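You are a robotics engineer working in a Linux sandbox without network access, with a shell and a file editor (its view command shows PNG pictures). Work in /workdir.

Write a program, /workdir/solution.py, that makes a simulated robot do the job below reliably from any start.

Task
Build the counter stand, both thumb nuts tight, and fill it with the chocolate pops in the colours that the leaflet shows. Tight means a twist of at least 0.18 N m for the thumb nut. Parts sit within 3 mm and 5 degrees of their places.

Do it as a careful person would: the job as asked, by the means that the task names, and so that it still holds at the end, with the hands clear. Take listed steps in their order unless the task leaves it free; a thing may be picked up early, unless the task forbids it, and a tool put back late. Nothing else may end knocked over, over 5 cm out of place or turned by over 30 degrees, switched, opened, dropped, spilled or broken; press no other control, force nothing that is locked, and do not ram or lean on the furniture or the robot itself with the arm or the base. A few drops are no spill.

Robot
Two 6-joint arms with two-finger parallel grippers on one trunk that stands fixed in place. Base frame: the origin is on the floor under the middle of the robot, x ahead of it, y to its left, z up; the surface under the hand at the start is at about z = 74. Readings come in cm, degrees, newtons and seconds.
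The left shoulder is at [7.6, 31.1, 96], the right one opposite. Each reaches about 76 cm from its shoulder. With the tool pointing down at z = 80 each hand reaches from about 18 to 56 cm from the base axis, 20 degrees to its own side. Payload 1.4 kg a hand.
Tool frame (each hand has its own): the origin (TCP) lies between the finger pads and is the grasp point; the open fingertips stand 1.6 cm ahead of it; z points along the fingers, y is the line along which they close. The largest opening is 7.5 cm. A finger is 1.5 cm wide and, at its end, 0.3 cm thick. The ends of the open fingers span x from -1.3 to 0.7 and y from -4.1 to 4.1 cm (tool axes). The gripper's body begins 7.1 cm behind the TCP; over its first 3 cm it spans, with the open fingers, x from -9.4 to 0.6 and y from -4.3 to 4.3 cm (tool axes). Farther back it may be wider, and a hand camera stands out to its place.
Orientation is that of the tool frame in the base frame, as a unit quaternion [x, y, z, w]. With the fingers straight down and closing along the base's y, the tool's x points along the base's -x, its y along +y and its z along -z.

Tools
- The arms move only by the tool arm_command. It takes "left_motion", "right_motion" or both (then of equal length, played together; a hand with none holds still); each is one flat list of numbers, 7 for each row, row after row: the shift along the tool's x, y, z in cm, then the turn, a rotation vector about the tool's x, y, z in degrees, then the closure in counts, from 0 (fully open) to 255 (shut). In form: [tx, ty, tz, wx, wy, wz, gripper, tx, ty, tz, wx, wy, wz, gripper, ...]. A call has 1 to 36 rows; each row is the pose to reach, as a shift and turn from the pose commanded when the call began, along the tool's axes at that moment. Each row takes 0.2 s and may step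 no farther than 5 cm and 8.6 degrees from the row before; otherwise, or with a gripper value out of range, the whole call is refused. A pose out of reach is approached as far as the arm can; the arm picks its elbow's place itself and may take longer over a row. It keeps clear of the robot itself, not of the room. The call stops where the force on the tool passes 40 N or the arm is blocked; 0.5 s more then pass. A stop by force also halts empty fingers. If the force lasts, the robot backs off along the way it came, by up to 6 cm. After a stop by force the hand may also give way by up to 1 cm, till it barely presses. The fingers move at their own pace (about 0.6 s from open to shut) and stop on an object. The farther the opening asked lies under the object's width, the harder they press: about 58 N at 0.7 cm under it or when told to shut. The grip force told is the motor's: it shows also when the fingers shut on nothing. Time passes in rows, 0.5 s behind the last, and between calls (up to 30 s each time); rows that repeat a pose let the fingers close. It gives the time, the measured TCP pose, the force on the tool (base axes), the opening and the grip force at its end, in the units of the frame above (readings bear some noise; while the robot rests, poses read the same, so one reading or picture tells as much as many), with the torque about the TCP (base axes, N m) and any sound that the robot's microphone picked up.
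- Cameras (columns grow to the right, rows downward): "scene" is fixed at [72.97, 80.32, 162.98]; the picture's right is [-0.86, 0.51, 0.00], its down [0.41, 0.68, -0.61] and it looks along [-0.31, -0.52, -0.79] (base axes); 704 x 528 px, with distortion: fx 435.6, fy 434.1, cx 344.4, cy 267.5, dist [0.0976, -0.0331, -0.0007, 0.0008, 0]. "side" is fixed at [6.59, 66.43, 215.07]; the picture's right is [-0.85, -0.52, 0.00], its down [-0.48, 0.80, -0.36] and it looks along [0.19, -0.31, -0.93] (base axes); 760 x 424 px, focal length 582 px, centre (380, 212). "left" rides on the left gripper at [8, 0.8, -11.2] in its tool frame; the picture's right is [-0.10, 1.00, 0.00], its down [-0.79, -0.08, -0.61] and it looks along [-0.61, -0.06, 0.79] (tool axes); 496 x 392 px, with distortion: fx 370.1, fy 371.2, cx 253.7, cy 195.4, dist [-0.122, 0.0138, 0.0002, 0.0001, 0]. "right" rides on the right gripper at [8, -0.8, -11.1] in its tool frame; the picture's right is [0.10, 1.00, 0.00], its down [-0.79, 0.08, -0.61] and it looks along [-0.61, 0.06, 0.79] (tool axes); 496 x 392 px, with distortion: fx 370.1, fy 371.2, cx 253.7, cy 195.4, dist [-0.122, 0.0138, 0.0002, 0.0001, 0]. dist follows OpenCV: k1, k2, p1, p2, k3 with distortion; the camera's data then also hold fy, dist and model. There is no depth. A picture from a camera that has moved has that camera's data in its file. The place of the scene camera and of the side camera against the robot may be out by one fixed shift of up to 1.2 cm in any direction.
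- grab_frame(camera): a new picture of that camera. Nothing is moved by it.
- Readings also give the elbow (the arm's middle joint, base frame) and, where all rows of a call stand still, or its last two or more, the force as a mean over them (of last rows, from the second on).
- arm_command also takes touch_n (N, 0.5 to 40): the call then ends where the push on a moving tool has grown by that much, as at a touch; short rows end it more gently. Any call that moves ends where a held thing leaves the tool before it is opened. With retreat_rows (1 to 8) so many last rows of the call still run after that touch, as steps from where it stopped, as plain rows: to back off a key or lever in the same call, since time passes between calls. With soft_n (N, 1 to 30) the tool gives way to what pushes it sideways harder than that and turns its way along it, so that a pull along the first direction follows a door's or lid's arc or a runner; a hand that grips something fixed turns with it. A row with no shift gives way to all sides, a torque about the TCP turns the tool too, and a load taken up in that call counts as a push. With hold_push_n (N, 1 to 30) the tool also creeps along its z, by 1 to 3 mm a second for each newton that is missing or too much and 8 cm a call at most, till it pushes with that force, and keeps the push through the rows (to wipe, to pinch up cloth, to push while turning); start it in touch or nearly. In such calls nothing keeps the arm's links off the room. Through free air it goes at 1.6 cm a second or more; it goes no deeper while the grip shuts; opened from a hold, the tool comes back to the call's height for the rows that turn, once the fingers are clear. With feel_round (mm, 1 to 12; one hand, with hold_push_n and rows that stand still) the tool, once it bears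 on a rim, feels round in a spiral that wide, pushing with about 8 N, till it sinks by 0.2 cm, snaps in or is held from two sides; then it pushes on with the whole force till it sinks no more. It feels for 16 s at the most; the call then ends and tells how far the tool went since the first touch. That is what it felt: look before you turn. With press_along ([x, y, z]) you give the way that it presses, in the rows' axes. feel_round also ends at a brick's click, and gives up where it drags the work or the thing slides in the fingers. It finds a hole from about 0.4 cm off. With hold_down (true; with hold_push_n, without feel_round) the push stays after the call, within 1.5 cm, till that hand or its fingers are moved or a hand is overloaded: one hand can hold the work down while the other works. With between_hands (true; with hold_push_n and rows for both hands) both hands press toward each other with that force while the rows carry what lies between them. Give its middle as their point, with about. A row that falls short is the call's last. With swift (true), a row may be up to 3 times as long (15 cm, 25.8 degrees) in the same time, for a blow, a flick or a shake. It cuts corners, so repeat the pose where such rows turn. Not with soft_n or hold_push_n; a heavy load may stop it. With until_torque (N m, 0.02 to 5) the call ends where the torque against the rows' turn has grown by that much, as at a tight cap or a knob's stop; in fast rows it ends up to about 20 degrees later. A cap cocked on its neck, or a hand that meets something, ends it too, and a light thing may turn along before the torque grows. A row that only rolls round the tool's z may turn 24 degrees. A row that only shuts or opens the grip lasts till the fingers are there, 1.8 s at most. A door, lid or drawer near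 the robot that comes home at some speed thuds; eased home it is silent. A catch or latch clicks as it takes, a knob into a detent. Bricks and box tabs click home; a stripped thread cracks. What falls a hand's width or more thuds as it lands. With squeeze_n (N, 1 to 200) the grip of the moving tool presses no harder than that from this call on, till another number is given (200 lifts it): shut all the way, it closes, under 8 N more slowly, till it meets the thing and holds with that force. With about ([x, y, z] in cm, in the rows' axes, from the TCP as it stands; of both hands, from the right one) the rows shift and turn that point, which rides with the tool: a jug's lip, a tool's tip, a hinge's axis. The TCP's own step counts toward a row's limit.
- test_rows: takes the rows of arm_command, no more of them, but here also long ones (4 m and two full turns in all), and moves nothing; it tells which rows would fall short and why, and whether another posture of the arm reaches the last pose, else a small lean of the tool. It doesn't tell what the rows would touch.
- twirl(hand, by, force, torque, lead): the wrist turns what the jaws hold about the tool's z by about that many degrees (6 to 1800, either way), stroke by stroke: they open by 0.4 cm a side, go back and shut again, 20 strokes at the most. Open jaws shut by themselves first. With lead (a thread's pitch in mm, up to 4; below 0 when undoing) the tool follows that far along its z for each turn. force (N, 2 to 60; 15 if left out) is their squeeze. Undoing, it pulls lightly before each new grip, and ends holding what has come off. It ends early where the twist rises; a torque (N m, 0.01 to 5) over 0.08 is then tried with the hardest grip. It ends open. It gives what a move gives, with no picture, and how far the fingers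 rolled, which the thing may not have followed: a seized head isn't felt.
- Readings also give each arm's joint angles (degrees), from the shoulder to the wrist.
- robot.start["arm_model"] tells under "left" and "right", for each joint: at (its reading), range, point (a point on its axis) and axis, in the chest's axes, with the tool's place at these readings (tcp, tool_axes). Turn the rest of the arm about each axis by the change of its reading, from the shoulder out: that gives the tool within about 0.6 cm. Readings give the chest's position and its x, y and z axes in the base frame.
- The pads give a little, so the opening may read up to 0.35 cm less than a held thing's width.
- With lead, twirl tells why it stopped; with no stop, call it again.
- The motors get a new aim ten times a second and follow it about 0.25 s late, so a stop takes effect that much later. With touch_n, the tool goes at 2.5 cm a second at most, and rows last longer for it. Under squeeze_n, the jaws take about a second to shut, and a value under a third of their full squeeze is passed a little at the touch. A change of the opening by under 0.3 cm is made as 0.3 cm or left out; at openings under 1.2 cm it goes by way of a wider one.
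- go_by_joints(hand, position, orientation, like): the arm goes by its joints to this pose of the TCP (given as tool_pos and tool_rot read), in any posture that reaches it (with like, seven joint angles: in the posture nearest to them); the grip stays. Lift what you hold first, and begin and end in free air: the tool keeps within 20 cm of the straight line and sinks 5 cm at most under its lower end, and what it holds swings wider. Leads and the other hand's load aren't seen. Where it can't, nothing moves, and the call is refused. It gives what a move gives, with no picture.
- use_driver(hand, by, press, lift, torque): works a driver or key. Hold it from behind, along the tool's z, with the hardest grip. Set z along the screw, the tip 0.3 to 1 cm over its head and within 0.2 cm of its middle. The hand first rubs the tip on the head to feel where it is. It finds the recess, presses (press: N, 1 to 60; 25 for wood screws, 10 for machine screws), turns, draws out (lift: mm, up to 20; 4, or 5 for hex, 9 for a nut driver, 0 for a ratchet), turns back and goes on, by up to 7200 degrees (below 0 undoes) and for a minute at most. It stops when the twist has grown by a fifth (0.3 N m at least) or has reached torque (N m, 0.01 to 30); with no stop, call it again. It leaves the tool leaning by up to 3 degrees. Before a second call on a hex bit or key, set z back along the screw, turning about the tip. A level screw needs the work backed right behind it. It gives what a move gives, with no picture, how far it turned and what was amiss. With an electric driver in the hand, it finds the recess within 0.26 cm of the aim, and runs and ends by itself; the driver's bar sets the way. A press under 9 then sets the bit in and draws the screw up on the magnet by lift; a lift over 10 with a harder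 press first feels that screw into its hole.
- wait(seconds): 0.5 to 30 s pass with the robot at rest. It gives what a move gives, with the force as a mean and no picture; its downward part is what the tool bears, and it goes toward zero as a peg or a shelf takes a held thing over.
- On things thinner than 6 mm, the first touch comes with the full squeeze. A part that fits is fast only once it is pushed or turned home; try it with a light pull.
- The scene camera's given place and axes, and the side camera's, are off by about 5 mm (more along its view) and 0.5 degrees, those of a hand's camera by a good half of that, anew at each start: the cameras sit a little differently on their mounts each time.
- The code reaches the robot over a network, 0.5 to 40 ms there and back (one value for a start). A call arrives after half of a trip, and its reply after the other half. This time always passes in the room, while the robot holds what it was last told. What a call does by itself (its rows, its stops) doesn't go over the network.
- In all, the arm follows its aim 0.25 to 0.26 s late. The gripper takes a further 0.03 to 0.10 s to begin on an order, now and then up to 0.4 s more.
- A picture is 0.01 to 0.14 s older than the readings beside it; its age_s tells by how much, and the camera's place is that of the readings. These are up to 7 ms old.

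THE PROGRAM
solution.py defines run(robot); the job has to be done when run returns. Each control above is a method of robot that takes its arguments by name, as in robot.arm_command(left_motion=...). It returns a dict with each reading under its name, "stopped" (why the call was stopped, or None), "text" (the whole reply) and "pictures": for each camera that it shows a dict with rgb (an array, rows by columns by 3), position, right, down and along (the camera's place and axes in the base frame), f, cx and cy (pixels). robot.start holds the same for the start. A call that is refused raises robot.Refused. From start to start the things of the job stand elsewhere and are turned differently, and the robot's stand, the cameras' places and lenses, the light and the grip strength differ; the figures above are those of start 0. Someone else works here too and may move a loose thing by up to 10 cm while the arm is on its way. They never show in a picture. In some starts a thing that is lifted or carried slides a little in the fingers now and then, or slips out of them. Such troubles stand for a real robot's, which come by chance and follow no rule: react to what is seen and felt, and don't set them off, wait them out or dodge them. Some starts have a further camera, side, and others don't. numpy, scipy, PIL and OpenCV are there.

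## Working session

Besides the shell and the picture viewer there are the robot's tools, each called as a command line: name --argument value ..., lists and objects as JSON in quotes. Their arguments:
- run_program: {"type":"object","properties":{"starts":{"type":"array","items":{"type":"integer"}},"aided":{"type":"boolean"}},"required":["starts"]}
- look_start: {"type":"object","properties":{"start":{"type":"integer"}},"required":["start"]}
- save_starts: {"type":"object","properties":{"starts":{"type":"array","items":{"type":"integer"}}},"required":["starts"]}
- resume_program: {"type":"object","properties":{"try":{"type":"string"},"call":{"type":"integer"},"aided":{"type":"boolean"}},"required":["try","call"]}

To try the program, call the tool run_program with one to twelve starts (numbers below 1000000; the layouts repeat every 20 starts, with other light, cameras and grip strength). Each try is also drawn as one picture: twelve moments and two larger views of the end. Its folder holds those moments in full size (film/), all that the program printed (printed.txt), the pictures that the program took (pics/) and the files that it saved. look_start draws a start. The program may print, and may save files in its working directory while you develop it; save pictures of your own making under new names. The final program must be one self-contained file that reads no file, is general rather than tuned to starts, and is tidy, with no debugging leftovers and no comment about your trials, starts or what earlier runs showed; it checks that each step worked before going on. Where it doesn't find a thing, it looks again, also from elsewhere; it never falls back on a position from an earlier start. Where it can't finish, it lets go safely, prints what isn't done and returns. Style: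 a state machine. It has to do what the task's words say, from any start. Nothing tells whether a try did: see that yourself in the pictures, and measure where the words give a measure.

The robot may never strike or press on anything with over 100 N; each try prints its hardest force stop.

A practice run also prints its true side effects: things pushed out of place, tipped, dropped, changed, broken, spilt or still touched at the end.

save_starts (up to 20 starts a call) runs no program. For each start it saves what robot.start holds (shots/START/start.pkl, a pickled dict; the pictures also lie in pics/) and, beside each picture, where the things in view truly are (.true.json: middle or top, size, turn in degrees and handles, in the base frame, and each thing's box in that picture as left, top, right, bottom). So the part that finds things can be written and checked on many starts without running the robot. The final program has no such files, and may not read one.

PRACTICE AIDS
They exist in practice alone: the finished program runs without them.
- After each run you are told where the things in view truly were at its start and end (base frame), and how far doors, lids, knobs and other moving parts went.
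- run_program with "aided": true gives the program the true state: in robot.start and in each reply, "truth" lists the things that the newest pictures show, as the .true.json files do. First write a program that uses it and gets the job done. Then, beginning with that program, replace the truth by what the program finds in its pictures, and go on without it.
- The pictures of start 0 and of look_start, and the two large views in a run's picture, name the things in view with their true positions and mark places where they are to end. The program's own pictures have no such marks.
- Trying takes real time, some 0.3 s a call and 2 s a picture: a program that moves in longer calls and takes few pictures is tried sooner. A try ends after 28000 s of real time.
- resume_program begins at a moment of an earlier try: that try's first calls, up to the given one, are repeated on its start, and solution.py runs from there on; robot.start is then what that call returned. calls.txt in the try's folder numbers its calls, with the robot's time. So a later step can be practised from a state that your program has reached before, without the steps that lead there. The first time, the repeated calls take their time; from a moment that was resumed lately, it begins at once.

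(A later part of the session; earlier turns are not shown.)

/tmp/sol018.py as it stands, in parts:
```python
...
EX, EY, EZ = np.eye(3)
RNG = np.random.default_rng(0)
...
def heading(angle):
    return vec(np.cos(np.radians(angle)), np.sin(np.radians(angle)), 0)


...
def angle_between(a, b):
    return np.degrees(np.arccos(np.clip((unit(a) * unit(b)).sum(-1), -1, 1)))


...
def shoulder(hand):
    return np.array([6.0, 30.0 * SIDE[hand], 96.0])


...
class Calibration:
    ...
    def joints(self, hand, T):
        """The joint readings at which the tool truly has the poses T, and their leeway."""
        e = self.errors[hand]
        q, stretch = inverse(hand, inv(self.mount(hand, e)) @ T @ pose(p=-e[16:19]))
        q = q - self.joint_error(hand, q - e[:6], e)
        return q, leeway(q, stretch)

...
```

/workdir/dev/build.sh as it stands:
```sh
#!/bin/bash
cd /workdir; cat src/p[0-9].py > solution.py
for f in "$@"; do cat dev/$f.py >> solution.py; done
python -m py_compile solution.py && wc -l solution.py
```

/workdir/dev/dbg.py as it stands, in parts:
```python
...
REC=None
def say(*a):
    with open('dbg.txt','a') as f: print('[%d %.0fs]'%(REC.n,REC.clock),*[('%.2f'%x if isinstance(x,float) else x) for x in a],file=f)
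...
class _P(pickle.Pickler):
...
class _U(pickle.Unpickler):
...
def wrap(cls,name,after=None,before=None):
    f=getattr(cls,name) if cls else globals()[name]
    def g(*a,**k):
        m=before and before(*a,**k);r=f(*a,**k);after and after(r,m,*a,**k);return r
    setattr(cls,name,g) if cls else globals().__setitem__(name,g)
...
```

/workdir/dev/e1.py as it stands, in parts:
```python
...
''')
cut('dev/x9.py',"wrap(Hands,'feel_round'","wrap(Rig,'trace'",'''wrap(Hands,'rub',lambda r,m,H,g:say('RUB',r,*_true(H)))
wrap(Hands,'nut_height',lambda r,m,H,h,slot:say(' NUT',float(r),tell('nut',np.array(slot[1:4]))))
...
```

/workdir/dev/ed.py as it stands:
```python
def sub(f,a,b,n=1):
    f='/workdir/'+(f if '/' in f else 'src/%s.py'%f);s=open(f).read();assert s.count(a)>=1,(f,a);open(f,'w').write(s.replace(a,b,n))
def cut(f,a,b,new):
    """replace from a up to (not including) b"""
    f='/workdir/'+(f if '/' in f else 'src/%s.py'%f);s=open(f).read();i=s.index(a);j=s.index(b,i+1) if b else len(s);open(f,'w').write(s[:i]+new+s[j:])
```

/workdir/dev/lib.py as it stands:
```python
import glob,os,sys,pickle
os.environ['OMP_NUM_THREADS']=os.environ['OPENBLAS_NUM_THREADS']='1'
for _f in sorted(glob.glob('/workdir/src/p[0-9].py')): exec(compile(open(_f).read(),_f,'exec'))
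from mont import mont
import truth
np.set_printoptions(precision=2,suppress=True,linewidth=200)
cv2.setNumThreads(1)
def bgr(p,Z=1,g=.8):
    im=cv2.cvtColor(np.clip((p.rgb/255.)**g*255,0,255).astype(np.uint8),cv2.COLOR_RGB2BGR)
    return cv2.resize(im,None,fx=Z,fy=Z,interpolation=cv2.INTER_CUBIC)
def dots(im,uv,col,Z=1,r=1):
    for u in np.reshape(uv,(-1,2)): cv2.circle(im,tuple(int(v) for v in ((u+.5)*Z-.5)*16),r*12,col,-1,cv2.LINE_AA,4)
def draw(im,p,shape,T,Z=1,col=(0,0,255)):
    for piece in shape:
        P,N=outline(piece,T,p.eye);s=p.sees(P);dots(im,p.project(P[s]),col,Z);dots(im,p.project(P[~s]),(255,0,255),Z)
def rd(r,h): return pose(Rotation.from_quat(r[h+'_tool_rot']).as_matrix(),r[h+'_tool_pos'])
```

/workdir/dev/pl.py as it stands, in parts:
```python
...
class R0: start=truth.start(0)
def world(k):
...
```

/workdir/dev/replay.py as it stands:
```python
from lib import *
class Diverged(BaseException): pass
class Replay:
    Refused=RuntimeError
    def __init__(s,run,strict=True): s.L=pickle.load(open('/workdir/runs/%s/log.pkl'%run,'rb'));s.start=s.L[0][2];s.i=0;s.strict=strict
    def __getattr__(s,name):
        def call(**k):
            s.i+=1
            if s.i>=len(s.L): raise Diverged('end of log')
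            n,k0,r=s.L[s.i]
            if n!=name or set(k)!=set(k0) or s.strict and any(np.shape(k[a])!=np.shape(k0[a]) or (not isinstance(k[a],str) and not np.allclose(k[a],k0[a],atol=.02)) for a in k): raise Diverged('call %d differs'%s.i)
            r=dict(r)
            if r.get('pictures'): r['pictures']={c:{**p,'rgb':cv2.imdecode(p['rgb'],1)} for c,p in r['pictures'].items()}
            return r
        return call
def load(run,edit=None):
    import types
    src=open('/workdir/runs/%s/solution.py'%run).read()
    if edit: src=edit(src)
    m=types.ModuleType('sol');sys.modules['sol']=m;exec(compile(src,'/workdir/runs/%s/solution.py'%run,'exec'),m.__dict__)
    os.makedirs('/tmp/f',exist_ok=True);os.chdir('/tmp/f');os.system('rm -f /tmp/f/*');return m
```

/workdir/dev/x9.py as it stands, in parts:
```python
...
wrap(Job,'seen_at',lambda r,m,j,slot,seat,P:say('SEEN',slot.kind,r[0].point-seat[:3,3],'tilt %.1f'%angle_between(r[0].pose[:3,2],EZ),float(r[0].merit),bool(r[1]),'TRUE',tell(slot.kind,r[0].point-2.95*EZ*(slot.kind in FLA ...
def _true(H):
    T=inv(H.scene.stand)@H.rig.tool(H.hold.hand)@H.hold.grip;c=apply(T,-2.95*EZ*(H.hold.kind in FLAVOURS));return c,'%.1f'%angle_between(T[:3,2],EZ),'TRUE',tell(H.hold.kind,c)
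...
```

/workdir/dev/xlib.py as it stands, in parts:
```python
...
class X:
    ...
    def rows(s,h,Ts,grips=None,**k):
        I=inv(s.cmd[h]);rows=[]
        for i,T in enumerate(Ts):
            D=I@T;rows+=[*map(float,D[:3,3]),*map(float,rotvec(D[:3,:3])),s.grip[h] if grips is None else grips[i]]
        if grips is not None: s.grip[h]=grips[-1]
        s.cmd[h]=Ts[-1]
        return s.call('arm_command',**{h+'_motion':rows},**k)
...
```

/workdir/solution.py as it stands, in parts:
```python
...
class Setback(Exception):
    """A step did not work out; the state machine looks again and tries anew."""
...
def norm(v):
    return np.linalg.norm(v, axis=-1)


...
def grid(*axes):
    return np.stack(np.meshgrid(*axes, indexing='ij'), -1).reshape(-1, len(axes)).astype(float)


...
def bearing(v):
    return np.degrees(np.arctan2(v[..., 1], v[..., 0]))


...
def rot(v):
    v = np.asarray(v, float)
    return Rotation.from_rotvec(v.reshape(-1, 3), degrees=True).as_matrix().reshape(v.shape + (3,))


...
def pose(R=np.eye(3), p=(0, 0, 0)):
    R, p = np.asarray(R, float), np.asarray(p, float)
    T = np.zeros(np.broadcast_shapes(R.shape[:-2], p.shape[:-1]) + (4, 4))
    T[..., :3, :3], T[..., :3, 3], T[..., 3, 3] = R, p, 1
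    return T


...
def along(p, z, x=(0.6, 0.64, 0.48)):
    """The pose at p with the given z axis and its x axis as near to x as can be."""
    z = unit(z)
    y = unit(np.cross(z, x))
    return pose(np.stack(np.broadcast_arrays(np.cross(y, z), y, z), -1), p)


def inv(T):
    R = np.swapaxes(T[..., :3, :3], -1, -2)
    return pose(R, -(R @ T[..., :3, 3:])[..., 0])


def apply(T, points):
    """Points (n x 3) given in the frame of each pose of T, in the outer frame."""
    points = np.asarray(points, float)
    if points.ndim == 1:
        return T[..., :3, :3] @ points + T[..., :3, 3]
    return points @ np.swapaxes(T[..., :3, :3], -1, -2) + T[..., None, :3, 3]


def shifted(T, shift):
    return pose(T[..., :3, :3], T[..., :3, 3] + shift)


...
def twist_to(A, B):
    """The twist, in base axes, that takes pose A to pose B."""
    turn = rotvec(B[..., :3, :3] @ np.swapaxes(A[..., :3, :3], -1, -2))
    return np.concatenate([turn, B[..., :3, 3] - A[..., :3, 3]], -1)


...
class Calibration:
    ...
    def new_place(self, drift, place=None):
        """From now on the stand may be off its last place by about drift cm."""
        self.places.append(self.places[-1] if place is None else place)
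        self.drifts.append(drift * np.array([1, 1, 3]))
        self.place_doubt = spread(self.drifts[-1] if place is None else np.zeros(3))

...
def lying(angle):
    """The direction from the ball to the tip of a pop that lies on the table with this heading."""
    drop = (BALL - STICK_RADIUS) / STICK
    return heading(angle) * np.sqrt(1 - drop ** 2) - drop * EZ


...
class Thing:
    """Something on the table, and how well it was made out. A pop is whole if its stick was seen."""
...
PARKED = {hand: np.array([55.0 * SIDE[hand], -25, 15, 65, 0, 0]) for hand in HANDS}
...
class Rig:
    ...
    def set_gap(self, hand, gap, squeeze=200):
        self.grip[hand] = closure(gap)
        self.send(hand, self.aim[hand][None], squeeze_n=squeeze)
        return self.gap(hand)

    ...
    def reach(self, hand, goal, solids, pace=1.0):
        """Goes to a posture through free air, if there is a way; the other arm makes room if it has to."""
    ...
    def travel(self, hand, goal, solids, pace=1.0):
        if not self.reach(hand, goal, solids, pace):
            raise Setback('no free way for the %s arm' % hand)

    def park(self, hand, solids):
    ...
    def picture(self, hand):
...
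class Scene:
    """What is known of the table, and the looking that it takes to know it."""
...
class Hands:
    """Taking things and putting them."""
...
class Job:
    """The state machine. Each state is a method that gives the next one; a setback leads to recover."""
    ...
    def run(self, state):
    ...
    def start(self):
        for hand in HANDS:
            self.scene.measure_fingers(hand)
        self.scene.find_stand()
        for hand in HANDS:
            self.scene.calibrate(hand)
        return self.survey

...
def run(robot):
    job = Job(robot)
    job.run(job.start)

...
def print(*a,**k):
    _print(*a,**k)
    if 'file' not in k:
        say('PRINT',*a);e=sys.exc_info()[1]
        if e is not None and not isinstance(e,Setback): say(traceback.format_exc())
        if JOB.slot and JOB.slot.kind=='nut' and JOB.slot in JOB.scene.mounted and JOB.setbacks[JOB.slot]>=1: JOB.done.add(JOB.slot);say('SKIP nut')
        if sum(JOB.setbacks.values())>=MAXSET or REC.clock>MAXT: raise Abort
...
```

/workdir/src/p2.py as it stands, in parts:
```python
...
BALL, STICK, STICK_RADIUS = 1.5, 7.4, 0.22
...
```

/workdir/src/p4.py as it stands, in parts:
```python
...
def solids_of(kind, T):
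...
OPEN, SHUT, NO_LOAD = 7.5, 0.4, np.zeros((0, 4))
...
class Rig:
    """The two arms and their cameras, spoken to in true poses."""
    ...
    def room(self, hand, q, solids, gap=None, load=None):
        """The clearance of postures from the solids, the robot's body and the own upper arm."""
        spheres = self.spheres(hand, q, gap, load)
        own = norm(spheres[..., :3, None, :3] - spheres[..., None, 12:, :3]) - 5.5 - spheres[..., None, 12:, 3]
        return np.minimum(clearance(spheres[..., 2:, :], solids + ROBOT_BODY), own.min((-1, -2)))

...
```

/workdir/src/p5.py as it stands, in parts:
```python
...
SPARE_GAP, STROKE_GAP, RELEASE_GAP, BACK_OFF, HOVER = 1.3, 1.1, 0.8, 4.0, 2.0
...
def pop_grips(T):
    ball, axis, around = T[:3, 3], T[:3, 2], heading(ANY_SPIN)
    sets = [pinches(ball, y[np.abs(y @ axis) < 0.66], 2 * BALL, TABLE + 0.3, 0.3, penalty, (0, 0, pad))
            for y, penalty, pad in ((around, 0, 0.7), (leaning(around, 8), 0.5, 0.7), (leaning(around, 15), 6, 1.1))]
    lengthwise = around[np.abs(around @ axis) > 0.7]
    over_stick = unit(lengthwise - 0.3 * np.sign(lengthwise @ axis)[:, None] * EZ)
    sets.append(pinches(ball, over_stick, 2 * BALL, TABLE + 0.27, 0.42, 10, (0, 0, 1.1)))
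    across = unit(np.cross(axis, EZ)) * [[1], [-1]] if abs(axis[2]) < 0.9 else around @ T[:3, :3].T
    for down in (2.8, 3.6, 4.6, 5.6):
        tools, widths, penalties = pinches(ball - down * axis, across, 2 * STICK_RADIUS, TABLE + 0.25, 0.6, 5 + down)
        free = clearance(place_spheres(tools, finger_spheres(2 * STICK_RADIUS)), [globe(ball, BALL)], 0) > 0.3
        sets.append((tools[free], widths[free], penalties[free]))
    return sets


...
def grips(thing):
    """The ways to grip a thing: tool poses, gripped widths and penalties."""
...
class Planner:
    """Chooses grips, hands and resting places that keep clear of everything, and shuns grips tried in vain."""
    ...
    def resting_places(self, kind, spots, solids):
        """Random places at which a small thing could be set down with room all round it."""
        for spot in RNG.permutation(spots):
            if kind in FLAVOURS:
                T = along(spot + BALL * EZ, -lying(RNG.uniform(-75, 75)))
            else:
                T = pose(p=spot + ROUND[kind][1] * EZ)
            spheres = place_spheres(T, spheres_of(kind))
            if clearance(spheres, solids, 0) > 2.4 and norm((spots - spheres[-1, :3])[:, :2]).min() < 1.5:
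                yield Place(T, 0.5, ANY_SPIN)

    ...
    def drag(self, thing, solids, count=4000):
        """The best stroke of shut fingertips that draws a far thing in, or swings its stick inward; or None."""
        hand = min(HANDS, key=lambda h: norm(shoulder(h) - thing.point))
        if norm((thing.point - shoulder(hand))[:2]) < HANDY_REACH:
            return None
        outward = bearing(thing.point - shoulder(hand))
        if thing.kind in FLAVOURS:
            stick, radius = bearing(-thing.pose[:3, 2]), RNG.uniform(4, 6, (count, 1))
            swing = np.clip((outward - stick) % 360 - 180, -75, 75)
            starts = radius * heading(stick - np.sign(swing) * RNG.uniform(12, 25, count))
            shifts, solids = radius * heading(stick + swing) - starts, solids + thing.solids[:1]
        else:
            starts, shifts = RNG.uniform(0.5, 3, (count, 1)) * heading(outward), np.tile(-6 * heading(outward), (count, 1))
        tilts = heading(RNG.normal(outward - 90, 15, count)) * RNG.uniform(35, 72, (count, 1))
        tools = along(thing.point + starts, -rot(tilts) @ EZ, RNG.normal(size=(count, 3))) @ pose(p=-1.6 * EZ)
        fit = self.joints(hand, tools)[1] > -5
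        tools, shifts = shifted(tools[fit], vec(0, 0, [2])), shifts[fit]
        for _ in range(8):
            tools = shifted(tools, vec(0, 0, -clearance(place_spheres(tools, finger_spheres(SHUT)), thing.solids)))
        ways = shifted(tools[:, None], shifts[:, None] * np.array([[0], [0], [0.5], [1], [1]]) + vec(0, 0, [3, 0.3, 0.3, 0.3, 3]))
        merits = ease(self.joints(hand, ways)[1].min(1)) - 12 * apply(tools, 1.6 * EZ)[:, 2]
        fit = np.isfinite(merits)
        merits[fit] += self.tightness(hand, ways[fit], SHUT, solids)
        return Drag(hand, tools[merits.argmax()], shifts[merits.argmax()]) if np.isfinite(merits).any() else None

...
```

```bash
cd /workdir/dev; cat > dry.py <<'E'
"""dry run of the built solution.py with a kinematic mock robot and perfect sight"""
import sys,os,types,time
import pl,truth,numpy as np
def dry(k):
    m=types.ModuleType('sol');sys.modules['sol']=m;exec(compile(open('/workdir/solution.py').read(),'/workdir/solution.py','exec'),m.__dict__)
    d='/tmp/dry%d'%k;os.makedirs(d,exist_ok=True);os.chdir(d);os.system('rm -f %s/*'%d);m.overlay=lambda *a:None;m.snap=lambda *a:None
    S,things=pl.world(k);things=[m.Thing(t.kind,t.pose) for t in things];J=[];start=truth.start(k)
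    class Mock:
        Refused=KeyError
        def __init__(s): s.start=start;s.r={a:b for a,b in start.items() if a!='pictures'};s.r['stopped']=None;s.r['text']='';s.wound=0
        def wait(s,seconds): s.r['clock']+=seconds;return dict(s.r)
        def grab_frame(s,camera): return dict(s.r,pictures={camera:start['pictures'][camera]})
        def arm_command(s,**a):
            h=[h for h in m.HANDS if h+'_motion' in a][0];rows=np.reshape(a[h+'_motion'],(-1,7));j=J[0]
            P=m.pose(m.rot(np.vstack([np.zeros(3),rows[:,3:6]])),np.vstack([np.zeros(3),rows[:,:3]]));t=m.twist_to(P[:-1],P[1:])
            assert m.norm(t[:,3:]).max()<=5 and m.norm(t[:,:3]).max()<=8.6,'step'
            T=pl.rd(s.r,h)@P[-1];s.r[h+'_tool_pos']=T[:3,3];s.r[h+'_tool_rot']=m.Rotation.from_matrix(T[:3,:3]).as_quat();s.r['clock']+=.2*len(rows)+.5
            nut=j.slot in j.scene.mounted and j.slot.kind=='nut';g=rows[-1,6]
            s.r[h+'_finger_gap']=(2.8 if nut else j.plan.width-.1) if g==255 else (253-g)*.0301
            if nut and g==255: s.wound+=m.norm(rows[-1,3:6])
            if not nut: s.wound=0
            s.r[h+'_moment']=[0,0,.04+.045*max(s.wound-600,0)*(g==255)];return dict(s.r)
    init=m.Job.__init__;m.Job.__init__=lambda j,r:(J.append(j),init(j,r))[1]
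    def first(j):
        for h in m.HANDS: j.rig.set_gap(h,m.SHUT);j.rig.picture(h)
        j.scene.calibration.new_place(20,np.array([S[0,3],S[1,3],m.bearing(S[:3,0])]));j.scene.loose=[t for t in things if t.kind in m.SMALL or t.kind=='shelf']
        j.scene.fixtures=[t for t in things if t not in j.scene.loose];j.scene.leaflet=[t.pose for t in things if t.kind=='leaflet'][0]
        j.scene.spots=m.grid(np.arange(-16,18,1.5),np.arange(-55,55,1.5),[m.TABLE])+S[:3,3]*[1,1,0];return j.survey
    m.Job.start=first;m.Scene.sweep=m.Scene.take_stock=m.Scene.find_stand=lambda *a:None
    m.Scene.read_leaflet=lambda s:'ruby milk white ruby milk white ruby milk white'.split()
    m.Scene.register=lambda s,p,*a:setattr(p,'on_stand',m.inv(s.stand)@p.camera)
    m.refit=lambda P,kind,T,*a:(T,.9);nh=m.Hands.nut_height;m.Hands.nut_height=lambda *a:nh(*a)*0
    dr=m.Hands.drag
    def drag(H,t,s):
        dr(H,t,s);t.pose=m.along(t.point,-m.lying(m.bearing(m.apply(s.first,1.6*m.EZ)+s.shift-t.point))) if t.kind in m.FLAVOURS else m.shifted(t.pose,.7*s.shift)
    m.Hands.drag=drag
    t0=time.time();r=Mock();m.run(r);print(k,'robot s %.0f cpu %.0f'%(r.r['clock'],time.time()-t0))
for k in sys.argv[1:]: dry(int(k))
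E
(python dry.py 8 > /tmp/a.txt 2>&1 &  python dry.py 14 > /tmp/b.txt 2>&1; wait); tail -n 12 /tmp/a.txt /tmp/b.txt | cut -c1-200; grep -hE "PLAN|PRINT" /tmp/dry8/dbg.txt /tmp/dry14/dbg.txt | cut -c1-110 | grep -E "drag|relay|PRINT"
```

```text
==> /tmp/a.txt <==
Traceback (most recent call last):
  File "/workdir/dev/dry.py", line 38, in <module>
    for k in sys.argv[1:]: dry(int(k))
                           ~~~^^^^^^^^
  File "/workdir/dev/dry.py", line 7, in dry
    S,things=pl.world(k);things=[m.Thing(t.kind,t.pose) for t in things];J=[];start=truth.start(k)
             ~~~~~~~~^^^
  File "/workdir/dev/pl.py", line 13, in world
    W=pickle.load(open('worlds.pkl','rb'))[k];things.append(Thing('leaflet',W['leaflet']))
                  ~~~~^^^^^^^^^^^^^^^^^^^
FileNotFoundError: [Errno 2] No such file or directory: 'worlds.pkl'

==> /tmp/b.txt <==
Traceback (most recent call last):
  File "/workdir/dev/dry.py", line 38, in <module>
    for k in sys.argv[1:]: dry(int(k))
                           ~~~^^^^^^^^
  File "/workdir/dev/dry.py", line 7, in dry
    S,things=pl.world(k);things=[m.Thing(t.kind,t.pose) for t in things];J=[];start=truth.start(k)
             ~~~~~~~~^^^
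  File "/workdir/dev/pl.py", line 13, in world
    W=pickle.load(open('worlds.pkl','rb'))[k];things.append(Thing('leaflet',W['leaflet']))
                  ~~~~^^^^^^^^^^^^^^^^^^^
FileNotFoundError: [Errno 2] No such file or directory: 'worlds.pkl'grep: /tmp/dry8/dbg.txt: No such file or directory
grep: /tmp/dry14/dbg.txt: No such file or directory
```

```bash
cd /workdir/dev; sed -i "s#open('worlds.pkl'#open('/workdir/dev/worlds.pkl'#" pl.py
(python dry.py 8 > /tmp/a.txt 2>&1 &  python dry.py 14 > /tmp/b.txt 2>&1; wait); tail -n 12 /tmp/a.txt /tmp/b.txt | cut -c1-200; grep -hE "PLAN|PRINT" /tmp/dry8/dbg.txt /tmp/dry14/dbg.txt | cut -c1-110 | grep -E "drag|relay|PRINT"
```

```text
==> /tmp/a.txt <==
pick: no free way for the left arm
pick: no free way for the left arm
The stand is built and filled.
8 robot s 912 cpu 70

==> /tmp/b.txt <==
choose: no milk can be taken
choose: no milk can be taken
choose: no milk can be taken
choose: no milk can be taken
choose: no milk can be taken
14 robot s 696 cpu 49
[6 2s] PLAN drag nut [74.4 54.2 74.8] [-5.66 -2.   -0.  ] tilt 66
[436 553s] PRINT pick: no free way for the left arm
[440 558s] PRINT pick: no free way for the left arm
[442 559s] PLAN white [62.9   0.89 75.41] right 45.23 relay w 3.00 tilt 42 40
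[502 631s] PLAN milk [54.54 61.11 75.41] left 45.77 relay w 3.00 tilt 22 26
[598 746s] PLAN white [38.02 34.14 75.47] left 44.86 relay w 3.00 tilt 14 54
[658 814s] PLAN milk [57.1  53.7  75.41] left 47.48 relay w 3.00 tilt 22 19
[728 912s] PRINT The stand is built and filled.
[6 2s] PLAN drag milk [78.49 46.91 75.41] [-1.99 -5.82  0.  ] tilt 50
[17 22s] PLAN drag milk [78.49 46.91 75.41] [ 0.13 -1.65  0.  ] tilt 47
[508 638s] PLAN drag milk [78.49 46.91 75.41] [0. 0. 0.] tilt 43
[519 654s] PLAN drag milk [78.49 46.91 75.41] [0. 0. 0.] tilt 47
[530 664s] PLAN drag milk [78.49 46.91 75.41] [ 0.11 -1.92  0.  ] tilt 49
[541 682s] PRINT choose: no milk can be taken
[544 686s] PRINT choose: no milk can be taken
[547 689s] PRINT choose: no milk can be taken
[550 693s] PRINT choose: no milk can be taken
[553 696s] PRINT choose: no milk can be taken
```

```bash
cd /workdir/dev; grep -hE "PLAN|PRINT|STATE" /tmp/dry8/dbg.txt | grep -B3 -A1 "no free" | cut -c1-130; cat > tmp.py <<'E'
from pl import *
pl=Planner(Rig(R0))
for k,x,y in ((14,78.5,46.9),):
    S,things=world(k);t=min(things,key=lambda t:norm(t.point-[x,y,75.4]));t.pose=along(t.point,-lying(bearing(shoulder('left')-t.point)))
    W=solids_of('base',S)+[s for u in things if u is not t for s in u.solids]
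    tools,widths,pen=grips(t);h='left'
    ways=np.stack([tools, tools @ pose(p=-1.3 * EZ), tools @ pose(p=-2.6 * EZ), tools @ pose(p=-BACK_OFF * EZ), shifted(tools, 2.5 * EZ)], 1)
    q,m=pl.joints(h,ways);ok=m.min(1)>-40
    r=np.array([pl.rig.room(h,q[i],W+t.solids,widths[i]+SPARE_GAP,NO_LOAD) for i in np.flatnonzero(ok)])
    sc=np.minimum(r.min(1)-.2,(m[ok].min(1)-1)/10)
    for j in np.argsort(-sc)[:8]:
        i=np.flatnonzero(ok)[j];print('  w',widths[i],'pen %.1f'%pen[i],'tilt %.0f'%angle_between(tools[i,:3,2],-EZ),'at',apply(inv(tools[i]),t.point),'margin',m[i].round(0),'room',r[j], 'own',pl.rig.room(h,q[i,0],t.solids,widths[i]+SPARE_GAP,NO_LOAD).round(2))
E
python tmp.py
```

```text
[407 513s] STATE put ('ruby', 4.2, 8.100000000000001)
[434 547s] STATE pick ('white', -4.2, -10.8)
[434 547s] PLAN white [62.9   0.89 75.41] left 20.53  w 3.00 tilt 38 51
[436 553s] PRINT pick: no free way for the left arm
[436 553s] STATE recover ('white', -4.2, -10.8)
[439 557s] STATE survey ('white', -4.2, -10.8)
[439 557s] STATE pick ('white', -4.2, -10.8)
[439 557s] PLAN white [62.9   0.89 75.41] left 8.53  w 3.00 tilt 38 51
[440 558s] PRINT pick: no free way for the left arm
[440 558s] STATE recover ('white', -4.2, -10.8)
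  w 0.44 pen 10.2 tilt 54 at [-2.16 -0.    3.51] margin [ 1. 12. 22. 34.  2.] room [-0.05  0.72  1.44  1.62  1.95] own -0.05
  w 0.44 pen 10.2 tilt 52 at [-2.25  0.    3.44] margin [-5.  5. 16. 27. -5.] room [0.32 0.81 1.49 2.06 2.03] own 0.32
  w 0.44 pen 10.2 tilt 56 at [-2.07 -0.    3.58] margin [ 7. 18. 29. 41.  8.] room [-0.59  0.13  0.86  1.26  1.91] own -0.59
  w 0.44 pen 10.3 tilt 50 at [-2.33  0.    3.37] margin [-12.  -2.   8.  19. -12.] room [0.34 0.85 1.55 2.51 2.12] own 0.34
  w 0.44 pen 10.1 tilt 59 at [-1.93 -0.    3.68] margin [15. 27. 38. 50. 16.] room [-1.42 -0.75 -0.08  0.64  1.08] own -1.42
  w 3.0 pen 1.3 tilt 59 at [0.22 0.   0.83] margin [-19.  -7.   4.  17. -18.] room [-1.01 -0.44  0.18  0.89  1.4 ] own -1.01
  w 3.0 pen 1.3 tilt 59 at [ 0.22 -0.    0.83] margin [-19.  -8.   4.  16. -18.] room [-0.77 -0.2   0.42  1.13  1.45] own -0.77
  w 3.0 pen 1.3 tilt 59 at [ 0.22 -0.    0.83] margin [-20.  -8.   3.  15. -18.] room [-0.77 -0.2   0.42  1.13  1.6 ] own -0.77
```

```bash
cd /workdir/dev; cat > tmp.py <<'E'
from ed import *
sub('p5',"TABLE + 0.25, 0.6, 5 + down)","TABLE + 0.25, 0.85, 5 + down)")
sub('p5','''            starts = radius * heading(stick''','''            if abs(swing) < 15:
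                return None
            starts = radius * heading(stick''')
sub('dev/x9.py',"def _true(H):","""def _route(r,m,g,h,goal,solids):
    if r is None: say('NOROUTE',h,g.q(h),goal,g.room(h,np.array([g.q(h),goal]),solids));_P(open('route%04d.pkl'%REC.n,'wb')).dump((h,goal,solids,{k:v for k,v in g.reply.items() if k!='pictures'},g.load,g.calibration))
wrap(Rig,'route',_route)
def _true(H):""")
E
python tmp.py; ./build.sh dbg x9; (python dry.py 8 > /tmp/a.txt 2>&1 &  python dry.py 14 > /tmp/b.txt 2>&1; wait); tail -n 12 /tmp/a.txt /tmp/b.txt | cut -c1-200; grep -hE "PLAN|PRINT|NOROUTE" /tmp/dry8/dbg.txt /tmp/dry14/dbg.txt | cut -c1-170 | grep -E "drag|relay|PRINT|NOROUTE"
```

```text
2533 solution.py
==> /tmp/a.txt <==
The stand is built and filled.
8 robot s 868 cpu 45

==> /tmp/b.txt <==
choose: no milk can be taken
The stand is built and filled.
14 robot s 833 cpu 29
[6 2s] PLAN drag nut [74.4 54.2 74.8] [-5.66 -2.   -0.  ] tilt 66
[470 599s] PLAN milk [54.54 61.11 75.41] left 46.64 relay w 3.00 tilt 22 29
[565 708s] PLAN white [38.02 34.14 75.47] left 44.72 relay w 3.00 tilt 14 50
[625 777s] PLAN milk [57.1  53.7  75.41] left 47.08 relay w 3.00 tilt 22 27
[694 868s] PRINT The stand is built and filled.
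[6 2s] PLAN drag milk [78.49 46.91 75.41] [-1.99 -5.82  0.  ] tilt 50
[499 640s] PRINT choose: no milk can be taken
[502 644s] PLAN milk [78.49 46.91 75.41] left 36.52 relay w 0.44 tilt 52 52
[648 833s] PRINT The stand is built and filled.
```

```bash
cd /workdir/dev; cat > tmp.py <<'E'
from ed import *
sub('p5',"T = along(spot + BALL * EZ, -lying(RNG.uniform(-75, 75)))","T = along(spot + BALL * EZ, -lying(RNG.uniform(-1, 1) * RNG.choice([75, 75, 180])))")
E
python tmp.py; ./build.sh dbg x9; rm -rf /tmp/dry*; (python dry.py 0 1 2 3 4 5 6 7 9 > /tmp/a.txt 2>&1 &  python dry.py 10 11 12 13 14 15 16 17 18 19 > /tmp/b.txt 2>&1; wait); cat /tmp/a.txt /tmp/b.txt | grep -v "is built" | cut -c1-200; grep -E "PLAN drag|PRINT|NOROUTE" /tmp/dry*/dbg.txt | grep -v "is built" | cut -c1-190
```

```text
2533 solution.py
0 robot s 761 cpu 25
1 robot s 783 cpu 30
2 robot s 810 cpu 35
3 robot s 827 cpu 50
4 robot s 763 cpu 29
5 robot s 844 cpu 57
6 robot s 782 cpu 32
7 robot s 801 cpu 31
9 robot s 855 cpu 39
10 robot s 776 cpu 29
11 robot s 854 cpu 53
12 robot s 863 cpu 54
13 robot s 848 cpu 65
14 robot s 794 cpu 31
15 robot s 725 cpu 28
16 robot s 836 cpu 76
17 robot s 799 cpu 40
18 robot s 763 cpu 26
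19 robot s 759 cpu 42
/tmp/dry1/dbg.txt:[389 480s] NOROUTE left [  1.87  42.67 -17.46  58.52 -38.45 -85.07] [-73.33  56.74 -11.79  -2.74  25.69 -22.05] [1.59 0.4 ]
/tmp/dry11/dbg.txt:[452 589s] NOROUTE left [-12.42  63.24 -40.33  61.88  -5.17  47.37] [-15.47  -0.28  73.38 -57.6   73.4   23.02] [0.87 2.3 ]
/tmp/dry14/dbg.txt:[6 2s] PLAN drag milk [78.49 46.91 75.41] [-2.05 -5.98  0.  ] tilt 51
/tmp/dry2/dbg.txt:[401 510s] NOROUTE left [  8.65  36.81 -12.1   51.49 -29.54 -81.99] [-72.48  57.15 -13.47   2.15  32.19 -29.41] [1.53 0.57]
/tmp/dry3/dbg.txt:[299 401s] NOROUTE left [  6.48  24.98   5.88  51.01 -30.66 -73.59] [-60.95  58.16 -17.82  17.09  43.6  -47.95] [1.54 0.96]
/tmp/dry5/dbg.txt:[383 524s] NOROUTE right [-55. -25.  15.  65.   0.  -0.] [ 71.24  53.51 -18.45   0.87 -34.05 113.09] [3.  1.6]
/tmp/dry6/dbg.txt:[309 420s] NOROUTE left [-57.38  58.29 -16.06   1.39  33.83 -18.77] [ 23.63  32.01 -10.07  53.11 -26.11 -76.57] [0.12 2.3 ]
/tmp/dry9/dbg.txt:[6 2s] PLAN drag milk [73.15 51.93 75.41] [-5.58  1.74  0.  ] tilt 51
/tmp/dry9/dbg.txt:[326 419s] NOROUTE left [ 55. -25.  15.  65.  -0.  -0.] [-59.64  63.45 -24.24  -2.15  -0.28   0.22] [3.   2.06]
```

```bash
cd /workdir/dev; cat > tmp.py <<'E'
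from ed import *
sub('p4','''        if not self.reach(hand, goal, solids, pace):
            raise Setback('no free way for the %s arm' % hand)
''','''        """Goes to a posture, if need be by way of the parked one."""
        if not self.reach(hand, goal, solids, pace):
            if not all(self.reach(hand, q, solids, pace) for q in (PARKED[hand], goal)):
                raise Setback('no free way for the %s arm' % hand)
''')
E
python tmp.py; ./build.sh dbg x9; cat > smoke.py <<'E'
"""replays the first calls of an old run through the built solution"""
from replay import *
import types
m=types.ModuleType('sol');sys.modules['sol']=m;exec(compile(open('/workdir/solution.py').read(),'/workdir/solution.py','exec'),m.__dict__)
os.makedirs('/tmp/f',exist_ok=True);os.chdir('/tmp/f');R=Replay(sys.argv[1],False)
try: m.run(R)
except Diverged as e: print('diverged',e)
print('calls',R.i)
E
python smoke.py 018_start125 2>&1 | tail -5
```

```text
2535 solution.py
diverged end of log
calls 106
```

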